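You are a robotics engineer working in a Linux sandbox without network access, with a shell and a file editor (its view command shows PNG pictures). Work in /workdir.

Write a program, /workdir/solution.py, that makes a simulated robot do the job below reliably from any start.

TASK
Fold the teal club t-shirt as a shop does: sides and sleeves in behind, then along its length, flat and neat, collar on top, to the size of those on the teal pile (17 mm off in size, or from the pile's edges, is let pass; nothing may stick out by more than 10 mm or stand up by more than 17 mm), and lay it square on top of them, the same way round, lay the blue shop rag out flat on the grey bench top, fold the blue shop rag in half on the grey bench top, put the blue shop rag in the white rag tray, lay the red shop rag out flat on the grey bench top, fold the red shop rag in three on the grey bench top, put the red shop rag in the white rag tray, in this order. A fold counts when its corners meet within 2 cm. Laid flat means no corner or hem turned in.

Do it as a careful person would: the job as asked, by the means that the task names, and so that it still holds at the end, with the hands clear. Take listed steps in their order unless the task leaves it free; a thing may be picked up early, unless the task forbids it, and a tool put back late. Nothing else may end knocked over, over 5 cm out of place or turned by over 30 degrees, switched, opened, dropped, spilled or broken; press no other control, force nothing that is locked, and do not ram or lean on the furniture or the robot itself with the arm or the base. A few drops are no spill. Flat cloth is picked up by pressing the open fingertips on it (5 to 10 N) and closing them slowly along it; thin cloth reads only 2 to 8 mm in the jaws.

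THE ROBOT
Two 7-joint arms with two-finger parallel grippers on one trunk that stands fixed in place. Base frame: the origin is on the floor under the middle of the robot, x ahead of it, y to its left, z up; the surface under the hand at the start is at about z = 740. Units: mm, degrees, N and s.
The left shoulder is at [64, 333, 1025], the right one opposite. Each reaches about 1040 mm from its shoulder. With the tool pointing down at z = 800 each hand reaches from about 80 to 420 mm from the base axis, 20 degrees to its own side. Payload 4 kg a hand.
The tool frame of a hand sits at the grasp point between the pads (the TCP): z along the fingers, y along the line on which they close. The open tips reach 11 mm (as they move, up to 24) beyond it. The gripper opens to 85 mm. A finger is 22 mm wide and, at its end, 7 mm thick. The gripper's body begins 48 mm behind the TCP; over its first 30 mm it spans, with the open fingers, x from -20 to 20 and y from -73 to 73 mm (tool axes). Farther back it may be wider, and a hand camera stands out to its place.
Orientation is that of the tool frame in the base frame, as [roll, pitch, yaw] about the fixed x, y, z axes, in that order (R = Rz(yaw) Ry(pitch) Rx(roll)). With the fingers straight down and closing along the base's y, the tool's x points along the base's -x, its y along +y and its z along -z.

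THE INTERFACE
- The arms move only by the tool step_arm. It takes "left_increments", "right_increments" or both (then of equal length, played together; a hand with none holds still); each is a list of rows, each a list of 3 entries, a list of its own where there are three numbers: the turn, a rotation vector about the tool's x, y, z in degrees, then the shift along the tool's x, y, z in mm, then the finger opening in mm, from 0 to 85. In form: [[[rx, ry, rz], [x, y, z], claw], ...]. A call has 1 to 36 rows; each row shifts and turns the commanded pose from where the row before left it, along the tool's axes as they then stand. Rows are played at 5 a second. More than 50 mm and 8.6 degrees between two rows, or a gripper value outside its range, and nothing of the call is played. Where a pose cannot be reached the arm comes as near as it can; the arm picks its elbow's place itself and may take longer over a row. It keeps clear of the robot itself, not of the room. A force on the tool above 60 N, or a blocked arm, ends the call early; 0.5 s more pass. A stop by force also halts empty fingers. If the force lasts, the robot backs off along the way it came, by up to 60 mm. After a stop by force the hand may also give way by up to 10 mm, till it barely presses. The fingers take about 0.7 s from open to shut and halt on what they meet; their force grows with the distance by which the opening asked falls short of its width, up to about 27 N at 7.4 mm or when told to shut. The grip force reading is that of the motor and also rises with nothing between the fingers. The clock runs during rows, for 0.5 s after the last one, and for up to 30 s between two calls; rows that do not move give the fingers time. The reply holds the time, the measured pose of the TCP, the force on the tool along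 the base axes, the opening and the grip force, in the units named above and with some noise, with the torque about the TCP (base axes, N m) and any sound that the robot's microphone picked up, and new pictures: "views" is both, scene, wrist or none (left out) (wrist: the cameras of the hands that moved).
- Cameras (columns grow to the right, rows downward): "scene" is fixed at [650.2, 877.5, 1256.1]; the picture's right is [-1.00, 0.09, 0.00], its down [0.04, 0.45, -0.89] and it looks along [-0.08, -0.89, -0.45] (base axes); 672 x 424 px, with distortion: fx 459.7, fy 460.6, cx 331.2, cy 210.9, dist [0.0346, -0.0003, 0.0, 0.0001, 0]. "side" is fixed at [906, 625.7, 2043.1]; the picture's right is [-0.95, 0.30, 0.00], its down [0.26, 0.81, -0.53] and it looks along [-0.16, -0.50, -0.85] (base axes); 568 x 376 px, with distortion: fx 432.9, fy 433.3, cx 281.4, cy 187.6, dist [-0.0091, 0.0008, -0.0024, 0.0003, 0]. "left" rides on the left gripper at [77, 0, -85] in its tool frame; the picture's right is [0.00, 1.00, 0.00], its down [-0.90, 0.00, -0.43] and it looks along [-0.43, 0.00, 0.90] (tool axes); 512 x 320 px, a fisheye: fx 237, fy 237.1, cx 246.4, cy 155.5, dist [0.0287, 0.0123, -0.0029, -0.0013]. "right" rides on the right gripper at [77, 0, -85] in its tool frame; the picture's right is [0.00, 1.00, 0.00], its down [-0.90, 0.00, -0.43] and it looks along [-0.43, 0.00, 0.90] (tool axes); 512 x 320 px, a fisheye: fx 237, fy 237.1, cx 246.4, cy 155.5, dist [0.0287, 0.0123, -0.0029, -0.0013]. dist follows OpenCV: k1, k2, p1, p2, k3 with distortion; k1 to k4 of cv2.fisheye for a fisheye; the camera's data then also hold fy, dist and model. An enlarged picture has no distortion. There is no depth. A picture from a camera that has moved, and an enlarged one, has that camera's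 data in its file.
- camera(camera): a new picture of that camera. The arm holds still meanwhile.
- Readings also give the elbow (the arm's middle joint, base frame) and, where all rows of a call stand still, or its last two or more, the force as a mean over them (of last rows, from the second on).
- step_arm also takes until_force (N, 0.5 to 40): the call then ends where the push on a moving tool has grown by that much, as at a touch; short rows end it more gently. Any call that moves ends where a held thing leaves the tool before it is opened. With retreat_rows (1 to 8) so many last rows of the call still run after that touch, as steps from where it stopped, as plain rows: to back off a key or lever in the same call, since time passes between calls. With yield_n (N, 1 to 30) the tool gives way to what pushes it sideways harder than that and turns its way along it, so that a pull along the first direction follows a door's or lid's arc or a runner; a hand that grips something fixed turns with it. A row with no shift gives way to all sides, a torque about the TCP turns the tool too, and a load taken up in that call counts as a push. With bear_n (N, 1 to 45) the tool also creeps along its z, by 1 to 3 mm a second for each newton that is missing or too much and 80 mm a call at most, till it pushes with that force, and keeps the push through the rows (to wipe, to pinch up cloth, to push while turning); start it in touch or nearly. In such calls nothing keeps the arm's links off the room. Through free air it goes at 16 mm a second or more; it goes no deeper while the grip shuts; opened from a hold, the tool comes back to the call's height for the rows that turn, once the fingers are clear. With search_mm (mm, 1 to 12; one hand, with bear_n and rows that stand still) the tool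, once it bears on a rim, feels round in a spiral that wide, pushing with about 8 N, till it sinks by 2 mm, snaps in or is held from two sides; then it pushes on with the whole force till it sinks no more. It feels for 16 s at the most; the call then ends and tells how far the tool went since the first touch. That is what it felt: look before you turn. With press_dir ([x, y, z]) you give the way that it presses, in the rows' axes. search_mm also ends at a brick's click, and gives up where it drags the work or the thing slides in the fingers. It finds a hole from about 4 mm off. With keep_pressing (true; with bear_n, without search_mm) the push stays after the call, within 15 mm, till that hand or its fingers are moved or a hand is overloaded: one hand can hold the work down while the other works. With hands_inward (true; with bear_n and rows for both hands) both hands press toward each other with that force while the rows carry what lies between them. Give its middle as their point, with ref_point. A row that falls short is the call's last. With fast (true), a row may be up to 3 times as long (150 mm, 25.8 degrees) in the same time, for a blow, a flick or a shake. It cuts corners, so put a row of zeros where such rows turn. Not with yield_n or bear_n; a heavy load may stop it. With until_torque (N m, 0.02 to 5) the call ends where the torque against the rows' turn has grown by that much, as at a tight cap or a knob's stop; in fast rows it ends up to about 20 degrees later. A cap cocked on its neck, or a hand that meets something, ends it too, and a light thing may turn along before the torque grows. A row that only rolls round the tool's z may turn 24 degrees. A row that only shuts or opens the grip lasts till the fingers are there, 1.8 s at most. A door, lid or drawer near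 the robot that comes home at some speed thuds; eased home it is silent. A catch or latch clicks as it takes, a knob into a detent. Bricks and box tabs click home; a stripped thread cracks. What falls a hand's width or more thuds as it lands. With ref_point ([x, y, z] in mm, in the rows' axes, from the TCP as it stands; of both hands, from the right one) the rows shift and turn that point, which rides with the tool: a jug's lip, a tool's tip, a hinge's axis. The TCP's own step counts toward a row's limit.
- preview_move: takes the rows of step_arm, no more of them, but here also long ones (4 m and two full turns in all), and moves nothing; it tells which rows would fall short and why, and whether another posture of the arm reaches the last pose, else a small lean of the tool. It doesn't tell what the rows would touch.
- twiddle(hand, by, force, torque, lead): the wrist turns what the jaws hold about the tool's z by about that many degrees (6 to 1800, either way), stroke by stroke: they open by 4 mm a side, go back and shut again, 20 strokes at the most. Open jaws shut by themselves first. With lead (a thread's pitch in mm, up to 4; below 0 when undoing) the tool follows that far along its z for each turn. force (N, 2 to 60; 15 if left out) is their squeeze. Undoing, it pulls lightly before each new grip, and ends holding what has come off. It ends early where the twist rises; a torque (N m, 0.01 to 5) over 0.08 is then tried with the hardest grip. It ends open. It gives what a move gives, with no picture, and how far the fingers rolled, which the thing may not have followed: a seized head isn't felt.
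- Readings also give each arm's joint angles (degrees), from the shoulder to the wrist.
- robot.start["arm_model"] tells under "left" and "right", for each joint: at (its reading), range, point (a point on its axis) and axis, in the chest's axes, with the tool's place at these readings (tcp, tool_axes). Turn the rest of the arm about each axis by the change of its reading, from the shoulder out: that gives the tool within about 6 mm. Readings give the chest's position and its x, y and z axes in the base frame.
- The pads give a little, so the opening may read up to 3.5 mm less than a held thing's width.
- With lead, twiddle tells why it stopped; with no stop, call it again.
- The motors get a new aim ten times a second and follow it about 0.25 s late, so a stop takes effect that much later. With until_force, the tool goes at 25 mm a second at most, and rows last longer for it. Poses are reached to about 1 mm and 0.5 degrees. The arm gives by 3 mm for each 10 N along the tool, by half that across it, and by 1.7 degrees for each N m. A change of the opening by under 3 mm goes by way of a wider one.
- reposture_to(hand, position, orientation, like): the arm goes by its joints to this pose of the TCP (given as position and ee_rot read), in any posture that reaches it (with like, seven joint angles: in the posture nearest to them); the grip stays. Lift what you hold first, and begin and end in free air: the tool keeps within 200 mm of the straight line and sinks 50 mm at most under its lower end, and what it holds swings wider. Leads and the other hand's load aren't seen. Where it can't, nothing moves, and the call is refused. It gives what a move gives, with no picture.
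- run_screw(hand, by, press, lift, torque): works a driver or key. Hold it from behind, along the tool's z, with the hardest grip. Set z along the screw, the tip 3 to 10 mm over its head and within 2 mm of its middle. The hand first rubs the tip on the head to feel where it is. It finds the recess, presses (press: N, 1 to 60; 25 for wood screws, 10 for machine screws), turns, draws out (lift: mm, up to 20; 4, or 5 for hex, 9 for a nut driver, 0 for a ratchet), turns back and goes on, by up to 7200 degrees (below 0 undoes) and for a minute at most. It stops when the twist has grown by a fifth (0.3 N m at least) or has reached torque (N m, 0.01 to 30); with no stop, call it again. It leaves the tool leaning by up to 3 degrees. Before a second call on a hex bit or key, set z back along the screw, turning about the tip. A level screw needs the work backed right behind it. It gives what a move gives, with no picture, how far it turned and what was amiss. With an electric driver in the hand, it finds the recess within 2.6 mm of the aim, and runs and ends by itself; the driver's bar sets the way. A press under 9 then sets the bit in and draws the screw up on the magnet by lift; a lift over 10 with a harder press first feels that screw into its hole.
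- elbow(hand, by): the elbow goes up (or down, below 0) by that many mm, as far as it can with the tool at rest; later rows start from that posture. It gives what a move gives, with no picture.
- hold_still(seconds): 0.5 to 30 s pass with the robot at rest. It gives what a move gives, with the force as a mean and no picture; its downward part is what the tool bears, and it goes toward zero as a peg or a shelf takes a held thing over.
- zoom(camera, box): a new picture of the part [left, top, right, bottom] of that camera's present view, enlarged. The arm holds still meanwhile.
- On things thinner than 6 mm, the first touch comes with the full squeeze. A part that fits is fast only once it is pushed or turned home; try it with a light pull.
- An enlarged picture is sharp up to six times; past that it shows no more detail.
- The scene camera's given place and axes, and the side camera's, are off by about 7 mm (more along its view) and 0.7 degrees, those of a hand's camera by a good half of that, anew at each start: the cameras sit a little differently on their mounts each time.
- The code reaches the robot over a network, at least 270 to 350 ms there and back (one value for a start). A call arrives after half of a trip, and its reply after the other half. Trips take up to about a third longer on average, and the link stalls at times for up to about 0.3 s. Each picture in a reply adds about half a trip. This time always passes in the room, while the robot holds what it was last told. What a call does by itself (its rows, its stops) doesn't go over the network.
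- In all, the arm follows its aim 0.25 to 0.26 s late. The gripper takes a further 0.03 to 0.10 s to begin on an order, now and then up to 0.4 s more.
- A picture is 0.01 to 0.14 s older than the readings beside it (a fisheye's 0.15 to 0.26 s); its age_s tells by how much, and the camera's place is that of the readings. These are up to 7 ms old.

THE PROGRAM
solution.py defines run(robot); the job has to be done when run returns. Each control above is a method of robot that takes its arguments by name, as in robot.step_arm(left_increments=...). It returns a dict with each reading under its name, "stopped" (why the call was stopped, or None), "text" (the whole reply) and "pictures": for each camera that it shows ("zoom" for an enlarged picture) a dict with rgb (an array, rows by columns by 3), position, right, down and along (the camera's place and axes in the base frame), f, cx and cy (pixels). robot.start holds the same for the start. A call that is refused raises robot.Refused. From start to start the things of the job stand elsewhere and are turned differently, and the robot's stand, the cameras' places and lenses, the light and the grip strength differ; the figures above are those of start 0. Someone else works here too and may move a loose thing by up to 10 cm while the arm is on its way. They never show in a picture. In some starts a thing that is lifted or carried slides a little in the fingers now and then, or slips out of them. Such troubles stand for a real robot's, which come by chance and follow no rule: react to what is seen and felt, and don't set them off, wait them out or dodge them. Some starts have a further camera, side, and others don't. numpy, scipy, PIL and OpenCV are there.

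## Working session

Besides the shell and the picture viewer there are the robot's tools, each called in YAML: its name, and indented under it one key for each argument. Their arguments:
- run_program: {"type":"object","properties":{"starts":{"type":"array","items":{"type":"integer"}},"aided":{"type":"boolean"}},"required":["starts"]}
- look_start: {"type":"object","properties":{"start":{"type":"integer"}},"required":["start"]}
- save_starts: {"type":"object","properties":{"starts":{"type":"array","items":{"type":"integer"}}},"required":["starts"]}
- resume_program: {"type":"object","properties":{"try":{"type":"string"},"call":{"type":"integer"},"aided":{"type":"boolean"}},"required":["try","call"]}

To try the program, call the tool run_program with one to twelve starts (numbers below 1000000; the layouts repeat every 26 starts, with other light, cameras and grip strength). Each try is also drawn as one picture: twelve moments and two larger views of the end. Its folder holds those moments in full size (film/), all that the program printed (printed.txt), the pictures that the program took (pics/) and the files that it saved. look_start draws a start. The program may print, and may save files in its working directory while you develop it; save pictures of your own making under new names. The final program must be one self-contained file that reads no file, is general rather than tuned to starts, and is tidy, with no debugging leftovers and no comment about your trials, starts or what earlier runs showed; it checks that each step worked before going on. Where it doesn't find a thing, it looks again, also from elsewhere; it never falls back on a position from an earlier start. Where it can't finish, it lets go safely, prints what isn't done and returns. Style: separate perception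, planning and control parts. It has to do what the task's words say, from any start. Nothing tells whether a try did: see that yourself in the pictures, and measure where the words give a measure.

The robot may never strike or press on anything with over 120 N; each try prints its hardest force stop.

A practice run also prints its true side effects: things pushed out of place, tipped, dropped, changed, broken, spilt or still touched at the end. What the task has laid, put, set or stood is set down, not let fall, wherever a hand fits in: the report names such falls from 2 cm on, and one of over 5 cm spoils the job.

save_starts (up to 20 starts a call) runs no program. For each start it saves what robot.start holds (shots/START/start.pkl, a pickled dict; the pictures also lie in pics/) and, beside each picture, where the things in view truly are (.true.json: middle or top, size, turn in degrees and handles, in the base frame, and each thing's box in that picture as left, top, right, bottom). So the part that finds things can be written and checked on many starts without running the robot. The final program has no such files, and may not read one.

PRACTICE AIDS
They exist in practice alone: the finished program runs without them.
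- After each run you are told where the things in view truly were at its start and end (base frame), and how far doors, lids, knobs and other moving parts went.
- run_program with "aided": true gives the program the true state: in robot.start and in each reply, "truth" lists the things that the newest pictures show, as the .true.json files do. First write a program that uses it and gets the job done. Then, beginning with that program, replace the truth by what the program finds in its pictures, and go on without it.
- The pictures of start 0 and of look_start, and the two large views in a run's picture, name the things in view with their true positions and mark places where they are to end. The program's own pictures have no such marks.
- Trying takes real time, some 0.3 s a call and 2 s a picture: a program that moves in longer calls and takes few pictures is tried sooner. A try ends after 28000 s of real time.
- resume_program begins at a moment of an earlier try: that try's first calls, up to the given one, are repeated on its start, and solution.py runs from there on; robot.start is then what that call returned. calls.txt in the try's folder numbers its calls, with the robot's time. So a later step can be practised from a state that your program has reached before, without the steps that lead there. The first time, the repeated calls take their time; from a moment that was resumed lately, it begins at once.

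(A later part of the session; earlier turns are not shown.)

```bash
    """The bluntness, place and direction of each corner of a rag that shows at about its full size, else nothing."""
    if shape.area < 0.92 * RAG_SIDE ** 2:
        return []
    lie = shape.fit(RAG)[0]
    ways = [lie.way(point, point) for point in RAG]
    tips = [shape.tip(lie.at(point), way, 40) for point, way in zip(RAG, ways)]
    hook('flaws', round(lie.score, 3), np.linalg.norm(tips - np.roll(tips, 1, 0), axis=1), [round(float(shape.bluntness(tip)), 2) for tip in tips])
    return [(shape.bluntness(tip), tip, way) for tip, way in zip(tips, ways)] if lie.score > 0.93 else []


def lies_flat(shape, corners, leeway):
    """Whether the rag shows at its full size, with four sharp corners."""
    tips = np.array([tip for _, tip, _ in corners])
    return (shape.area > V['farea'] and np.linalg.norm(tips - np.roll(tips, 1, 0), axis=1).min() > RAG_SIDE - 18
            and max(bluntness for bluntness, _, _ in corners) < V['blunt'] + leeway)


class RagWork:
    """Lays a rag flat, folds it and puts it in the tray."""

    HOME = np.array([530.0, 20.0])
    SPREAD = RAG - (RAG_SIDE / 2 - 20, 0)

    def __init__(self, worker, cloth, layers):
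        self.worker, self.eyes, self.room = worker, worker.eyes, worker.room
        self.cloth, self.layers, self.name = cloth, layers, CLOTHS[cloth]

    def flatten(self, expected=None, done=()):
        done, ironed = list(done), False
        for count in range(V['moves']):
            shape = self.eyes.look(self.cloth, expected)
            hook('corners', shape)
            corners = spread_corners(shape)
            curled = [] if ironed else [corner[1:] for corner in corners if corner[0] > V['iron']]
            ironed = bool(curled)
            if corners and not curled and lies_flat(shape, corners, 0.04 * max(count - 7, 0)):
                hook('flat', True)
                return shape
            try:
                for tip, way in curled:
                    self.worker.iron(tip, way)
                if not curled:
                    expected, move = self.open(shape, done)
                    done.append(move)
            except Trouble as trouble:
                hook('trouble', trouble)
                self.worker.fingers.put_down()
                expected = None
                done.append(("slip", None))
        raise Trouble(f"the {self.name} does not come to lie flat")

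    def open(self, shape, done):
        """One move toward having the rag flat; done holds the moves so far: their kind and the place held."""
        worker, kinds = self.worker, [move[0] for move in done]
        stuck = kinds[-1:] == ["hem"] and shape.area < 45000 or kinds[-3:] == ["hem"] * 3 and shape.area < 66000
        for a, b, out in [] if stuck else showing_hems(shape)[:2]:
            with contextlib.suppress(NoWay):
                hook('kind', 'hem', V['var'])
                return worker.lay_out(self.cloth, shape, [corner_grip(shape, c, out) for c in (a, b)], self.SPREAD, self.HOME, out, unroll=True), ("hem", None)
        sides = [(corner, side) for corner in shape.corners() if corner.flaw < 14 for side in (0, 1)]
        sides.sort(key=lambda entry: 3 * entry[0].flaw - entry[0].runs[entry[1]])
        for corner, side in sides[:3] if shape.area > 45000 and (shape.area > 66000 or kinds[-2:] != ["part"] * 2) else []:
            if corner.runs[side] > 146 + V['sc']:
                far = hem_grip(shape, corner, side, min(corner.runs[side] - 16, 264 - V['sc']))
                with contextlib.suppress(NoWay):
                    hook('kind', 'part', V['var'])
                    return worker.lay_out(self.cloth, shape, [corner_grip(shape, corner, far.outward), far], self.SPREAD, self.HOME, far.outward, unroll=True), ("part", None)
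        for corner, side in sides[:4] if kinds[-1:] != ["slant"] else []:
            tip = farthest_tips(shape, corner.tip, 1)[0]
            if corner.runs[side] > 80 and length(tip - corner.tip) > 300:
                grips = [hem_grip(shape, corner, side, min(corner.runs[side] - 20, V['offd'])), tip_grip(shape, tip)]
                with contextlib.suppress(NoWay):
                    hook('kind', 'slant', corner.runs[side])
                    return worker.lay_out(self.cloth, shape, grips, np.array([(15.0, 170), (15, -170), (-90, -200), (-230, 0), (-90, 200)]), self.HOME), ("slant", None)
        held = done[-1][1] if kinds[-1:] == ["draw"] else None
        tips = farthest_tips(shape, shape.centre if held is None else held)
        if held is None:
            tips = [corner.tip for corner in shape.corners() if corner.flaw < 10 and min(corner.runs) < 180] + tips
        hook('kind', 'draw')
        return self.draw(shape, [tip_grip(shape, tip) for tip in tips] + top_grips(self.room, shape.middle))

    def draw(self, shape, grips):
        expected, place = self.worker.draw_out(self.cloth, shape, grips, 370, self.HOME, (90, 270, 75, 105, 255, 285, 60, 120, 240, 300))
        return expected, ("draw", place)

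    def unfold(self, shape, box):
        """Lays the folded rag out again by its top layer."""
        spots = [box.at(32 - box.size[0] / 2, across) for across in (105, -105)]
        if shape.inside(np.array(spots)).min() > 15:
            grips = [Grip(spot, -box.axis, 40, 30, play=25, floor=self.room.floor_at(spot)) for spot in spots]
            with contextlib.suppress(NoWay):
                hook('kind', 'unfold')
                return self.worker.lay_out(self.cloth, shape, grips, self.SPREAD, self.HOME, unroll=True), ("unfold", None)
        return self.draw(shape, top_grips(self.room, shape.middle))

    def ways_to_fold(self, shape):
        space = self.room.space(self.cloth)
        for hint in V['hints']:
            box = shape.box(hint)
            sides = left_of(box.axis), -left_of(box.axis)
            along = box.size[0] * (0.5 - 1 / self.layers)
            spots = [shape.edge(box.at(along, 0) + side * box.size[1] / 2, side, 25) - V['rin'] * side for side in sides]
            if self.layers == 2:
                grips = [Grip(spot, box.axis, V['rw'], V['rw'] / 2, play=10) for spot in spots]
                stops = halving_stops(grips, -box.axis, RAG_SIDE / 2 - grips[0].spare)
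            else:
                grips = [Grip(spot, box.axis, V['rw'], V['rw'] / 2, play=10, slide=V['zslide']) for spot in spots]
                run = box.size[0] * 2 / 3 - V['zb'] - (1 - V['zslide']) * grips[0].spare
                stops = fold_stops(grips, [spot - run * box.axis for spot in spots], BENCH + V['zf'], V['flean'])
            if space(stops[-1].places - 30 * box.axis).min() > 5:
                yield Move(grips, stops, -box.axis, V['wipe'], result=-box.axis)

    def fold(self, shape):
        """Folds the flat rag; gives its shape and its box, whose axis points to the fold that was held."""
        way = self.worker.move(f"fold the {self.name}", self.ways_to_fold(shape))
        shape = self.eyes.look(self.cloth, z=BENCH + 5)
        box = shape.box(way)
        hook('box', box)
        return shape, box

    def ways_to_tray(self, shape, box, tray):
        how, sign = V['how'], -1 if V['how'] == 'far' else 1
        box = Box(box.centre, sign * box.axis, box.size)
        floor = TRAY_FLOOR + V['rfloor'] * (self.layers == 3)
        for across, back in ((V['cs'], V['back']), (68, V['back']), (V['cs'], V['back'] + 12), (68, V['back'] + 12)):
            for way in sorted((left_of(tray.axis), -left_of(tray.axis)), key=lambda way: -way @ box.axis):
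                goal = Box(tray.centre - back * way, way, box.size)
                result = Box(goal.centre, sign * way, box.size)
                if how == 'ends':
                    outs = left_of(box.axis), -left_of(box.axis)
                    grips = [Grip.across(shape.edge(box.centre + out * box.size[1] / 2, out, 25), out, V['cw'], V['cd'], play=10, dip=V['dip'], slide=1) for out in outs]
                    yield Move(grips, level_stops(grips, box, goal, floor), [left_of(way), -left_of(way)], V['cforth'], result=result, opening=22)
                elif how == 'straddle':
                    grips = [Grip(box.at(0, side * across), box.axis, 85, 0, play=0, least=0.6) for side in (1, -1)]
                    yield Move(grips, level_stops(grips, box, goal, floor), way, 0, result=result, opening=85)
                else:
                    grips = [Grip.across(shape.edge(box.at(box.size[0] / 2, side * across), box.axis, 25), box.axis, V['cw'], V['cd'], play=15,
                                         dip=V['dip'], slide=V['cslide']) for side in (1, -1)]
                    yield Move(grips, transfer_stops(grips, box, goal, floor), way, V['cforth'], V['cunroll'], result, opening=30)

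    def put_away(self, shape, box):
        goal = self.worker.move(f"put the {self.name} in the tray", self.ways_to_tray(shape, box, self.eyes.tray()))
        shape = self.eyes.look(self.cloth, goal.outline(), z=TRAY_FLOOR + 4)
        box = shape.box(goal.axis)
        hook('box', box)
        return shape, box
E
python3 - <<'E'
f='/workdir/src/z_dev.py';s=open(f).read()
a=s.index("V=dict(");b=s.index("NAMES=")
s=s[:a]+"""V=dict(n=6,press=7,flean=30,tlean=25,tlow=4,wipe=20,taut=1.5,slack=14,drag1=140,drag2=70,drag3=8,U=165,snap=False,film=False,
 arc=((0.15, 0.42, 0), (0.5, 0.8, 0), (0.78, 0.66, 0.5), (0.94, 0.33, 1), (1.0, 0.0, 1)),moves=14,hints=((1,0),(-1,0),(0,1),(0,-1)),rin=13,rw=42,rlean=30,rdrag=25,rlow=4,zb=0,zf=4,zslide=1,cw=36,cd=24,cs=85,back=8,cforth=2,cunroll=True,
 farea=71000,blunt=1.5,rfloor=5,uback=10,uforth=12,kpress=5,sc=14,hw=44,hd=34,offd=120,var='',dip=3,cslide=1,how='near',iron=1.28,ipress=4,idip=0,plow=6,
 cuff=136,hemd=415,bulge=3,taper=3,sfloor=2,sw=36,sd=28,swipe=20,sslide=0,sleast=1.85,sopen=20,srise=1,slean=30,hemw=66,L=230,hbulge=6,hfloor=8,mw=40,md=32,mwipe=20,mslide=0,W=185,W2=185,first=12,pw=44,pd=34,ps=62,pslide=0,pdip=0,pback=8,pfloor=6,pwipe=30,
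 sflat=0.95,lw=37,ld=29,ew=40,dw=38,clear=False,pat1=False)
"""+s[b:]
s=s.replace("""        if t: text('top""","""        if cloth=='teal' and shape.sight.z>780: log('PILE',[v for k,v in R.truth.items() if 'folded' in k])
        if t: text('top""")
open(f,'w').write(s)
E
cat > exp/e20.py <<'E'
def main(J,start):
    J.eyes.survey();R=D['R']
    k=[0,1,2,3,5,7,8,9,11,14,15,19].index(start) if start is not None else 0
    V.update(clear=k%2==1,dw=(38,36,38)[k%3])
    SIDES=[dict(sfloor=2,swipe=20),dict(sfloor=8,swipe=22,srise=4),dict(sfloor=6,swipe=0,sopen=30),dict(sfloor=5,swipe=10,sopen=34,sw=34,sd=24,sslide=1,slean=40)]
    HEMS=[dict(hfloor=8,mwipe=20,mslide=0),dict(hfloor=14,mwipe=24,mslide=1),dict(hfloor=12,mwipe=8,mslide=1,mw=44,md=34)]
    PILES=[dict(pw=44,pd=34,pslide=0,pdip=0,tlean=25,pfloor=6,pwipe=30),dict(pw=42,pd=28,pslide=1,pdip=4,tlean=25,pfloor=8,pwipe=15),dict(pw=42,pd=28,pslide=1,pdip=4,tlean=0,pfloor=6,pwipe=25),dict(pw=46,pd=34,pslide=1,pdip=4,tlean=35,pfloor=10,pwipe=0)]
    S=ShirtWork(J);S.clear_pile();base=dict(V);exp,done=None,[]
    for i in range(4):
        V.update(base);a,b,c=(k+i*2+i//2)%4,(k+i)%3,(k//3+i)%4
        V.update(SIDES[a]);V.update(HEMS[b]);V.update(PILES[c]);V['pat1']=(k//4+i)%2==0
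        log('VAR side%d hem%d pile%d pat%d clear%d dw%d'%(a,b,c,V['pat1'],V['clear'],V['dw']))
        try:
            shape,lie=S.flatten(exp,done)
            shape,box=S.fold(shape,lie);shape=S.put_away(shape,box);P=J.room.pile
            J.pat([P.at(*p) for p in((-92,-62),(-92,62),(-62,62),(-62,-62),(0,-40),(0,0),(0,40),(60,60),(60,0),(60,-60))],PILE_TOP+3)
            shape=S.look_at_pile()
            if R.t>440: return
            hook('kind','off');exp,m=S.draw(shape,top_grips(J.room,P.at(55,-45)));done=[m]
        except Trouble as e:
            log('TROUBLE',e);J.fingers.put_down();exp,done=None,[]
            if R.t>440: return
E
tools/b.sh e20; sed -i 's/hem"||$2=="part")k=k"-"$3/xx")k=k/' tools/sum.sh; cat tools/mock.py | head -80
```

```text
"""Kinematic mock with origami cloth: python3 tools/mock.py start (runs solution.py in out/mock_START)"""
import sys,os,pickle,inspect,time,numpy as np,cv2
from scipy.spatial.transform import Rotation as Ro
S=int(sys.argv[1]);src=open('/workdir/solution.py').read()
os.makedirs(f'/workdir/out/mock_{S}',exist_ok=True);os.chdir(f'/workdir/out/mock_{S}');os.system('rm -f *')
G={};exec(compile(src,'/workdir/solution.py','exec'),G);globals().update({k:v for k,v in G.items() if k not in('S','src','run','os','D')})
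T=pickle.load(open('/workdir/out/layouts.pkl','rb'))[S];off=T['grey bench top_top']['top'][1]+10
PILES={0:(369,433,-77),1:(505,532,-82),3:(452,399,-98),5:(407,396,-95),7:(379,468,-62),8:(465,477,-90),9:(390,484,-85),11:(406,486,-119),14:(421,488,-90),15:(498,536,-94),16:(464,480,-77),19:(406,483,-107)}
rng=np.random.default_rng(S);p=PILES.get(S,(rng.uniform(370,500),390+off+rng.uniform(0,45),rng.uniform(-119,-62)))
pile=Box(p[:2],direction(p[2]+90),(217,179));t=T['white rag tray'];tray=Box(t['centre'][:2],direction(t['yaw']),(330,200))
COL=dict(teal=(70,110,113),blue=(72,90,135),red=(180,78,75))
class Cloth:
    def __init__(s,c):
        P=SHIRT if c=='teal' else RAG;g=Grid.around(P,3,1.5);s.m=g.points(g.fill(P));s.c=c;s.z=742
        s.p=np.array(T[NAMES[c]]['centre'][:2])+rotated(s.m-s.m.mean(0),40+S*0)*0.42;s.up=np.ones(len(s.m),bool);s.lay=np.zeros(len(s.m))
        s.pink=(np.linalg.norm(s.m-(150,0),axis=1)<36)&(c=='teal')
C={c:Cloth(c) for c in COL};TG=Grid((0,-900),(1200,1000),2.)
noise=cv2.GaussianBlur(rng.normal(0,1,TG.shape).astype(np.float32),(0,0),2.5)*25
def layers():
    P=TG.places();im=np.dstack([120+noise]*3);im[(P[...,1]<-630+off)|(P[...,1]>610+off)|(P[...,0]>1020)]=(170,150,140);im[P[...,0]<200]=40
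    out=[(740,im,None)];im2=np.zeros_like(im);m2=TG.fill(tray.outline());im2[m2]=(180,168,163);out.append((768,im2,m2))
    im3=np.zeros_like(im);m3=TG.fill(pile.outline());im3[m3]=COL['teal'];im3[np.linalg.norm(P-pile.at(-43,0),axis=-1)<33]=(220,150,168);out.append((780,im3,m3))
    for c in C.values():
        im=np.zeros(TG.shape+(3,),np.float32);m=np.zeros(TG.shape,bool);o=np.argsort(c.lay,kind='stable');i=np.clip(np.round(TG.index(c.p[o])).astype(int),0,np.array(TG.shape)-1)
        im[i[:,0],i[:,1]]=np.where((c.pink&c.up)[o,None],(220,150,168),COL[c.c]);m[i[:,0],i[:,1]]=1
        h=ndimage.binary_closing(m,iterations=2)&~m;im[h]=COL[c.c];out.append((c.z,im,m|h))
    return out
class Robot:
    class Refused(Exception): pass
    def __init__(s):
        s.start=pickle.load(open(f'/workdir/shots/{S}/start.pkl','rb'));s.arm={h:Arm(s.start['arm_model'][h],np.array(s.start['chest position'])) for h in HANDS}
        s.q={h:np.array(s.start[h+'_joint angles'],float) for h in HANDS};s.w=dict.fromkeys(HANDS,85.);s.t=0;s.held={};s.tex=None
        s.pic=s.start['pictures']['left']
    def fk(s,h): return s.arm[h].forward(s.q[h])[:2]
    def tip(s,h): p,A=s.fk(h);return p+A[:,2]*24
    def reply(s,**k):
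        r=dict(t=round(s.t,1),stopped=None,text='',pictures={})
        for h in HANDS:
            p,A=s.fk(h);r.update({h+'_position':p.round(1).tolist(),h+'_ee_rot':Ro.from_matrix(A).as_euler('xyz',True).tolist(),h+'_joint angles':s.q[h].tolist(),h+'_force':[0,0,0],h+'_width':3. if h in s.held else s.w[h],h+'_gripper_force':0})
        r.update(k);return r
    def step_arm(s,left_increments=None,right_increments=None,bear_n=None,until_force=None,**k):
        R={h:r for h,r in zip(HANDS,(left_increments,right_increments)) if r};n=len(next(iter(R.values())));assert n<=36
        cmd={h:list(s.fk(h)) for h in R};s.t+=1.0+(2 if bear_n else 0)
        for i in range(n):
            s.t+=0.2
            for h in R:
                rv,sh,w=R[h][i];assert length(rv)<=8.6*(3 if k.get('fast') else 1) and length(sh)<=50*(3 if k.get('fast') else 1) and 0<=w<=85,(rv,sh,w)
                cmd[h][0]=cmd[h][0]+cmd[h][1]@sh;cmd[h][1]=cmd[h][1]@Ro.from_rotvec(rv,degrees=True).as_matrix()
                pose=s.arm[h].pose_of(cmd[h][0],Ro.from_matrix(cmd[h][1]).as_euler('xyz',True),s.q[h]);q=s.arm[h].solve(s.q[h],pose,20)
                if q is None: print('SHORT',h,pose);return s.reply()
                s.q[h]=q
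                if w<1 and s.w[h]>=1 and bear_n:
                    tp=s.tip(h)[:2];c=min(C.values(),key=lambda c:np.linalg.norm(c.p-tp,axis=1).min());d=np.linalg.norm(c.p-tp,axis=1)
                    if d.min()<12: j=(d-0.01*c.lay).argmin();s.held[h]=dict(c=c,j=j,p0=tp,path=[])
                if h in s.held: s.held[h]['path'].append(s.tip(h))
                s.w[h]=w
            if s.held and all(s.w[h]>5 for h in s.held): s.drop()
            if until_force and len(s.held)==2:
                a,b=s.held.values()
                if length(s.tip('left')-s.tip('right'))>length(a['c'].m[a['j']]-b['c'].m[b['j']])+8: return s.reply(stopped='force')
        return s.reply()
    def drop(s):
        F={f.function:f.frame.f_locals for f in inspect.stack()};H=list(s.held.values());c=H[0]['c'];q=np.array([h['path'][-1][:2] for h in H]);s.held={};s.tex=None
        name=F['move']['name'] if 'move' in F else '';M=F['let_go']['move'] if 'let_go' in F else None;L=M and dict(outward=M.ways[0],grips=M.grips,result=M.result)
        if M is None: F={}
        def over(pt,n):
            d=(c.p-pt)@n;k=d<0;c.p[k]-=2*d[k,None]*n;c.up[k]^=True;c.lay[k]=2*c.lay.max()+1-c.lay[k]
        if name.startswith('fold') and c.c!='teal':
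            o=L['outward'];r=np.mean([g.spot for g in L['grips']],0)
            if c.c=='blue': over(r,-o);c.p+=q.mean(0)+20*o-r
            else: over(r,o);over(r+91*o,o)
        elif name.startswith('fold'):
            e=np.mean([g.edge for g in L['grips']],0);g=q.mean(0)+L['outward']*L['grips'][0].spare;over((e+g)/2,unit(g-e))
        elif name.startswith(('put','turn')):
            pk=F['put_away'].get('packet') or F['put_away']['box'];pk=Box(pk.centre,pk.axis*(-1 if c.c=='red' else 1),pk.size);fl=c.c=='teal' and name[0]=='p';l=pk.local(c.p)*(1,-1 if fl else 1);c.p=L['result'].centre+rotated(l,heading(L['result'].axis));c.z=750 if name[0]=='t' else 790 if c.c=='teal' else 770+len(c.c)*-0.1
            if fl: c.up^=True;c.lay=c.lay.max()-c.lay
        elif 'draw_out' in F:
            c.z=742;a=heading(L['outward']);v=c.m-c.m[H[0]['j']];r=np.linalg.norm(v,axis=1);ph=np.radians(wrap(np.degrees(np.arctan2(v[:,1],v[:,0]))-heading(v.mean(0))));ph=ph*0.4 if c.c=='teal' else np.arcsin(np.sin(ph/0.33*np.pi/2))*0.33/(np.pi/2)
            c.p=q[0]+rotated(np.c_[-r*np.cos(ph),-r*np.sin(ph)],a)
        elif 'lay_out' in F and len(H)==2:
```

```bash
cd /workdir && ls && wc -l src/*.py exp/e20.py && cat exp/e20.py && cat src/z_dev.py
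```

```text
exp
log.txt
old
out
pics
runs
shots
solution.py
src
start0
tools
    65 src/a_head.py
   212 src/b_kin.py
   174 src/d_cam.py
     2 src/dev_starts.py
   163 src/e_see.py
   202 src/f_fit.py
   337 src/g_plan.py
   362 src/h_ctl.py
   129 src/i_eyes.py
   138 src/j_moves.py
   282 src/k_job.py
   174 src/l_rags.py
    97 src/z_dev.py
    22 exp/e20.py
  2359 total
def main(J,start):
    J.eyes.survey();R=D['R']
    k=[0,1,2,3,5,7,8,9,11,14,15,19].index(start) if start is not None else 0
    V.update(clear=k%2==1,dw=(38,36,38)[k%3])
    SIDES=[dict(sfloor=2,swipe=20),dict(sfloor=8,swipe=22,srise=4),dict(sfloor=6,swipe=0,sopen=30),dict(sfloor=5,swipe=10,sopen=34,sw=34,sd=24,sslide=1,slean=40)]
    HEMS=[dict(hfloor=8,mwipe=20,mslide=0),dict(hfloor=14,mwipe=24,mslide=1),dict(hfloor=12,mwipe=8,mslide=1,mw=44,md=34)]
    PILES=[dict(pw=44,pd=34,pslide=0,pdip=0,tlean=25,pfloor=6,pwipe=30),dict(pw=42,pd=28,pslide=1,pdip=4,tlean=25,pfloor=8,pwipe=15),dict(pw=42,pd=28,pslide=1,pdip=4,tlean=0,pfloor=6,pwipe=25),dict(pw=46,pd=34,pslide=1,pdip=4,tlean=35,pfloor=10,pwipe=0)]
    S=ShirtWork(J);S.clear_pile();base=dict(V);exp,done=None,[]
    for i in range(4):
        V.update(base);a,b,c=(k+i*2+i//2)%4,(k+i)%3,(k//3+i)%4
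        V.update(SIDES[a]);V.update(HEMS[b]);V.update(PILES[c]);V['pat1']=(k//4+i)%2==0
        log('VAR side%d hem%d pile%d pat%d clear%d dw%d'%(a,b,c,V['pat1'],V['clear'],V['dw']))
        try:
            shape,lie=S.flatten(exp,done)
            shape,box=S.fold(shape,lie);shape=S.put_away(shape,box);P=J.room.pile
            J.pat([P.at(*p) for p in((-92,-62),(-92,62),(-62,62),(-62,-62),(0,-40),(0,0),(0,40),(60,60),(60,0),(60,-60))],PILE_TOP+3)
            shape=S.look_at_pile()
            if R.t>440: return
            hook('kind','off');exp,m=S.draw(shape,top_grips(J.room,P.at(55,-45)));done=[m]
        except Trouble as e:
            log('TROUBLE',e);J.fingers.put_down();exp,done=None,[]
            if R.t>440: return


import pickle,traceback,os
np.set_printoptions(precision=1,suppress=True,linewidth=170)
V=dict(n=6,press=7,flean=30,tlean=25,tlow=4,wipe=20,taut=1.5,slack=14,drag1=140,drag2=70,drag3=8,U=165,snap=False,film=False,
 arc=((0.15, 0.42, 0), (0.5, 0.8, 0), (0.78, 0.66, 0.5), (0.94, 0.33, 1), (1.0, 0.0, 1)),moves=14,hints=((1,0),(-1,0),(0,1),(0,-1)),rin=13,rw=42,rlean=30,rdrag=25,rlow=4,zb=0,zf=4,zslide=1,cw=36,cd=24,cs=85,back=8,cforth=2,cunroll=True,
 farea=71000,blunt=1.5,rfloor=5,uback=10,uforth=12,kpress=5,sc=14,hw=44,hd=34,offd=120,var='',dip=3,cslide=1,how='near',iron=1.28,ipress=4,idip=0,plow=6,
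 cuff=136,hemd=415,bulge=3,taper=3,sfloor=2,sw=36,sd=28,swipe=20,sslide=0,sleast=1.85,sopen=20,srise=1,slean=30,hemw=66,L=230,hbulge=6,hfloor=8,mw=40,md=32,mwipe=20,mslide=0,W=185,W2=185,first=12,pw=44,pd=34,ps=62,pslide=0,pdip=0,pback=8,pfloor=6,pwipe=30,
 sflat=0.95,lw=37,ld=29,ew=40,dw=38,clear=False,pat1=False)
NAMES=dict(teal='teal club t-shirt',blue='blue shop rag',red='red shop rag')
LOG=open('log.txt','w');D=dict(n=0,k=0)
def log(*a): print(*a,file=LOG,flush=True)
class Spy:
    def __init__(s,r): s.r=r;s.start=r.start;s.Refused=r.Refused;s.n=0;s.t=0;s.truth={}
    def __getattr__(s,name):
        def f(**k):
            t=time.time();rep=getattr(s.r,name)(**k);s.n+=1;s.t=rep.get('t') or s.t
            for th in rep.get('truth') or []: s.truth[th['name']+('_top' if 'top' in th else '')]=th
            hs=[h for h in HANDS if h+'_increments' in k or k.get('hand')==h]
            odd=[l[:150] for l in rep['text'].split('\n') if ':' not in l[:24] and 'allow a turn' not in l and name not in('camera','zoom')]
            log('  #%d'%s.n,name,len(k.get(hs[0]+'_increments',[])) if hs else k.get('camera'),{a:b for a,b in k.items() if a in('bear_n','until_force','fast')} or '','t',rep.get('t') or '',*['%s %s F%s w%s q%s'%(h[0],np.round(rep[h+'_position']).astype(int),np.array(rep[h+'_force']),rep[h+'_width'],np.round(rep[h+'_joint angles'][:3]).astype(int)) for h in hs if h+'_position' in rep],*odd)
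            return rep
        return f
def shown(s):
    c=s.colours;g=c[...,0]-(c[...,1]+c[...,2])/3+4.9
    return np.ascontiguousarray((np.clip(np.exp(np.stack([g+c[...,2],g,g+c[...,1]],-1))-3,0,255)*(s.merit>0)[...,None]).astype(np.uint8))
DG=Grid((200,-450),(900,650),1.25)
def poly(P,col=(0,255,255),closed=True): cv2.polylines(D['im'],[(DG.index(np.array(P))[:,::-1]*8).astype(np.int32)],closed,col,1,cv2.LINE_AA,3)
def text(t,row=0): cv2.putText(D['im'],t,(8,60+26*row),0,0.8,(255,255,255),2)
def save(): cv2.imwrite('o%02d.jpg'%D['n'],D['im'],[cv2.IMWRITE_JPEG_QUALITY,92])
def SCENE(J):
    if 'scene' not in D: D['scene']=J.body.robot.camera(camera='scene')['pictures']['scene']
    return D['scene']
def survey(J,key=None):
    f='/workdir/out/survey_%s.pkl'%key
    if key and os.path.exists(f):
        d=pickle.load(open(f,'rb'));E=J.eyes;E.mounts,E.colours=d['m'],d['c'];E.sample=E.view('left',d['p']);R=J.room;R.left,R.right=d['lr'];R.pile,R.tray=Box(*d['pile']),Box(*d['tray']);return
    J.eyes.survey();R=J.room
    if key: pickle.dump(dict(m=J.eyes.mounts,c=J.eyes.colours,p=J.body.picture('left'),lr=(R.left,R.right),pile=(R.pile.centre,R.pile.axis,R.pile.size),tray=(R.tray.centre,R.tray.axis,R.tray.size)),open(f,'wb'))
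def hook(kind,*a):
    J=D['J'];R=D['R']
    if kind=='look':
        cloth,shape,views=a;D['n']+=1;D['im']=shown(Sight(DG,shape.sight.z,views));t=R.truth.get(NAMES[cloth])
        log('LOOK',D['n'],cloth,'t',R.t,'area %.0f'%shape.area,'views',len(views),*([t['own_corners'],t.get('neck'),'open',t['lies_open'],'top',t['top_z']] if t else []))
        if cloth=='teal' and shape.sight.z>780: log('PILE',[v for k,v in R.truth.items() if 'folded' in k])
        if t: text('top %d open %.2f'%(t['top_z']-740,t['lies_open']),1)
        for b in (J.room.pile,J.room.tray): poly(b.outline(),(200,200,200))
        s=shape.sight;pickle.dump(dict(cloth=cloth,corner=s.grid.corner,z=s.z,colours=cv2.imencode('.jpg',shown(s),[cv2.IMWRITE_JPEG_QUALITY,96])[1],mask=np.packbits(shape.mask),shape=s.grid.shape,truth=t),open('s%02d.pkl'%D['n'],'wb'))
        save()
    elif kind=='fit':
        shape,lie,flat,creased=a;log('FIT flat %.3f creased %.3f'%(flat.score,creased.score),shape.printed)
        text('%.2f %.2f'%(flat.score,creased.score))
        if lie.score>0.8:
            P=lie.spread(lie.pattern);poly(P)
            if lie.creased: poly(lie.mirror(P),(255,0,255))
        save()
    elif kind=='corners':
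        for c in a[0].corners():
            poly([c.tip+c.ways[0]*c.runs[0],c.tip,c.tip+c.ways[1]*c.runs[1]],closed=False)
        log('CORNERS',*['%s %.0f %s'%(c.tip.round(),c.flaw,np.round(c.runs)) for c in a[0].corners()]);save()
    elif kind=='box':
        log('BOX',a[0].centre,'%.1f'%heading(a[0].axis),a[0].size,*a[1:]);poly(a[0].outline());text('%d x %d'%tuple(a[0].size));save()
    elif kind=='plan':
        name,grips,holds,stops=a
        log('PLAN',name,'#%d'%R.n,*['%s %s %s -> %s %s'%(h.hand[0],h.grip.edge.round(),h.pinch[3:].round(),stops[-1].places[h.index].round(),h.pose(stops[-1])[3:].round()) for h in holds]);text(name,2)
        P=np.array([(*h.grip.edge,740) for h in holds]+[(*stops[-1].places[h.index],740) for h in holds]);D['focus']=np.vstack([P+(50,0,0),P-(50,0,0),P+(0,0,140)])
        for h in holds:
            t=h.pinch[:3]+tool_axes(h.pinch)@fingertips(h.grip.opening);c=direction(h.pinch[3]+90);col=(0,255,0) if h.hand=='left' else (0,120,255)
            for sg in(1,-1): poly(Box(t[:2]+sg*c*(h.grip.opening/2+3.5),c,(7,22)).outline(),col)
            poly([s.places[h.index] for s in stops[-3:]],col,False)
        save()
    elif callable(V.get(kind)): V[kind](*a)
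    elif kind=='strip': pass
    elif kind in('hover','pinched','laid','released','film'):
        if kind in('pinched','laid'): log(kind.upper(),*[J.body.width(h.hand) for h in a[0]])
        if V['film'] and kind!='hover':
            P=D['focus'];c=SCENE(J);q=(P-c['position'])@np.array([c['right'],c['down'],c['along']]).T;px=q[:,:2]/q[:,2:]*c['f']+(c['cx'],c['cy'])
            lo,hi=np.clip(px.min(0),0,(600,380)),np.clip(px.max(0),30,(671,423));im=J.body.robot.zoom(camera='scene',box=[int(v) for v in(*lo,*hi)])['pictures']['zoom']['rgb'][...,::-1]
            im=cv2.resize(im,(480,int(480*im.shape[0]/im.shape[1])),interpolation=cv2.INTER_AREA);cv2.putText(im,'%d %s'%(D['n'],kind),(2,30),0,0.5,(0,255,255));D['f']=D.get('f',0)+1;cv2.imwrite('f%02d.jpg'%D['f'],im)
        if V['snap'] and kind!='hover':
            h=a[0][0].hand;p=J.body.picture(h);D['k']+=1;im=p['rgb'][90:290,146:346,::-1].copy();cv2.putText(im,'%d %s'%(D['n'],kind),(2,12),0,0.4,(0,255,255));cv2.imwrite('w%02d.jpg'%D['k'],im)
    else: log(kind.upper(),*a)
def closeup(place,label,half=45,z=BENCH+3):
    J=D['J'];hand='left' if place[1]>0 else 'right';arm=J.body.arms[hand];yaw=J.body.pose(hand)[3]
    pose=arm.posed((*place,z+75),yaw);pose[:2]-=(tool_axes(pose)@(45,0,0))[:2]
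    if length(J.body.pose(hand)[:3]-pose[:3])<130: J.body.go({hand:[pose]},openings={hand:85})
    else: J.body.travel({hand:pose},{hand:85})
    g=Grid.around([place],half,half/150);v=J.eyes.closer(hand,J.eyes.sample.from_pose(J.body.pose(hand)),Box(place,(1,0),(2*half,2*half)).outline(),z)
    im=np.clip(v.top(g,z)[0][...,::-1]*1.3,0,255).astype(np.uint8).copy();cv2.putText(im,label,(2,30),0,0.5,(0,255,255));D['k']+=1;cv2.imwrite('w%02d.jpg'%D['k'],im)
def run(robot):
    D['start']=STARTS.get(tuple(int(v) for v in robot.start['pictures'].get('scene',{'position':[0,0]})['position'][:2]))
    D['R']=Spy(robot);log('KEYS',list(robot.start),os.getcwd(),time.time())
    if 'arm_model' not in robot.start or 'left_position' not in robot.start:
        r=robot.hold_still(seconds=0.5);D['R'].start={'chest position':[0.1,-0.1,1024.8],**robot.start,**r,'arm_model':MODEL};D['t0']=r['t']
    D['J']=Worker(D['R'])
    try: main(D['J'],D['start'])
    except Exception: log(traceback.format_exc());print(traceback.format_exc()[-200:])
```

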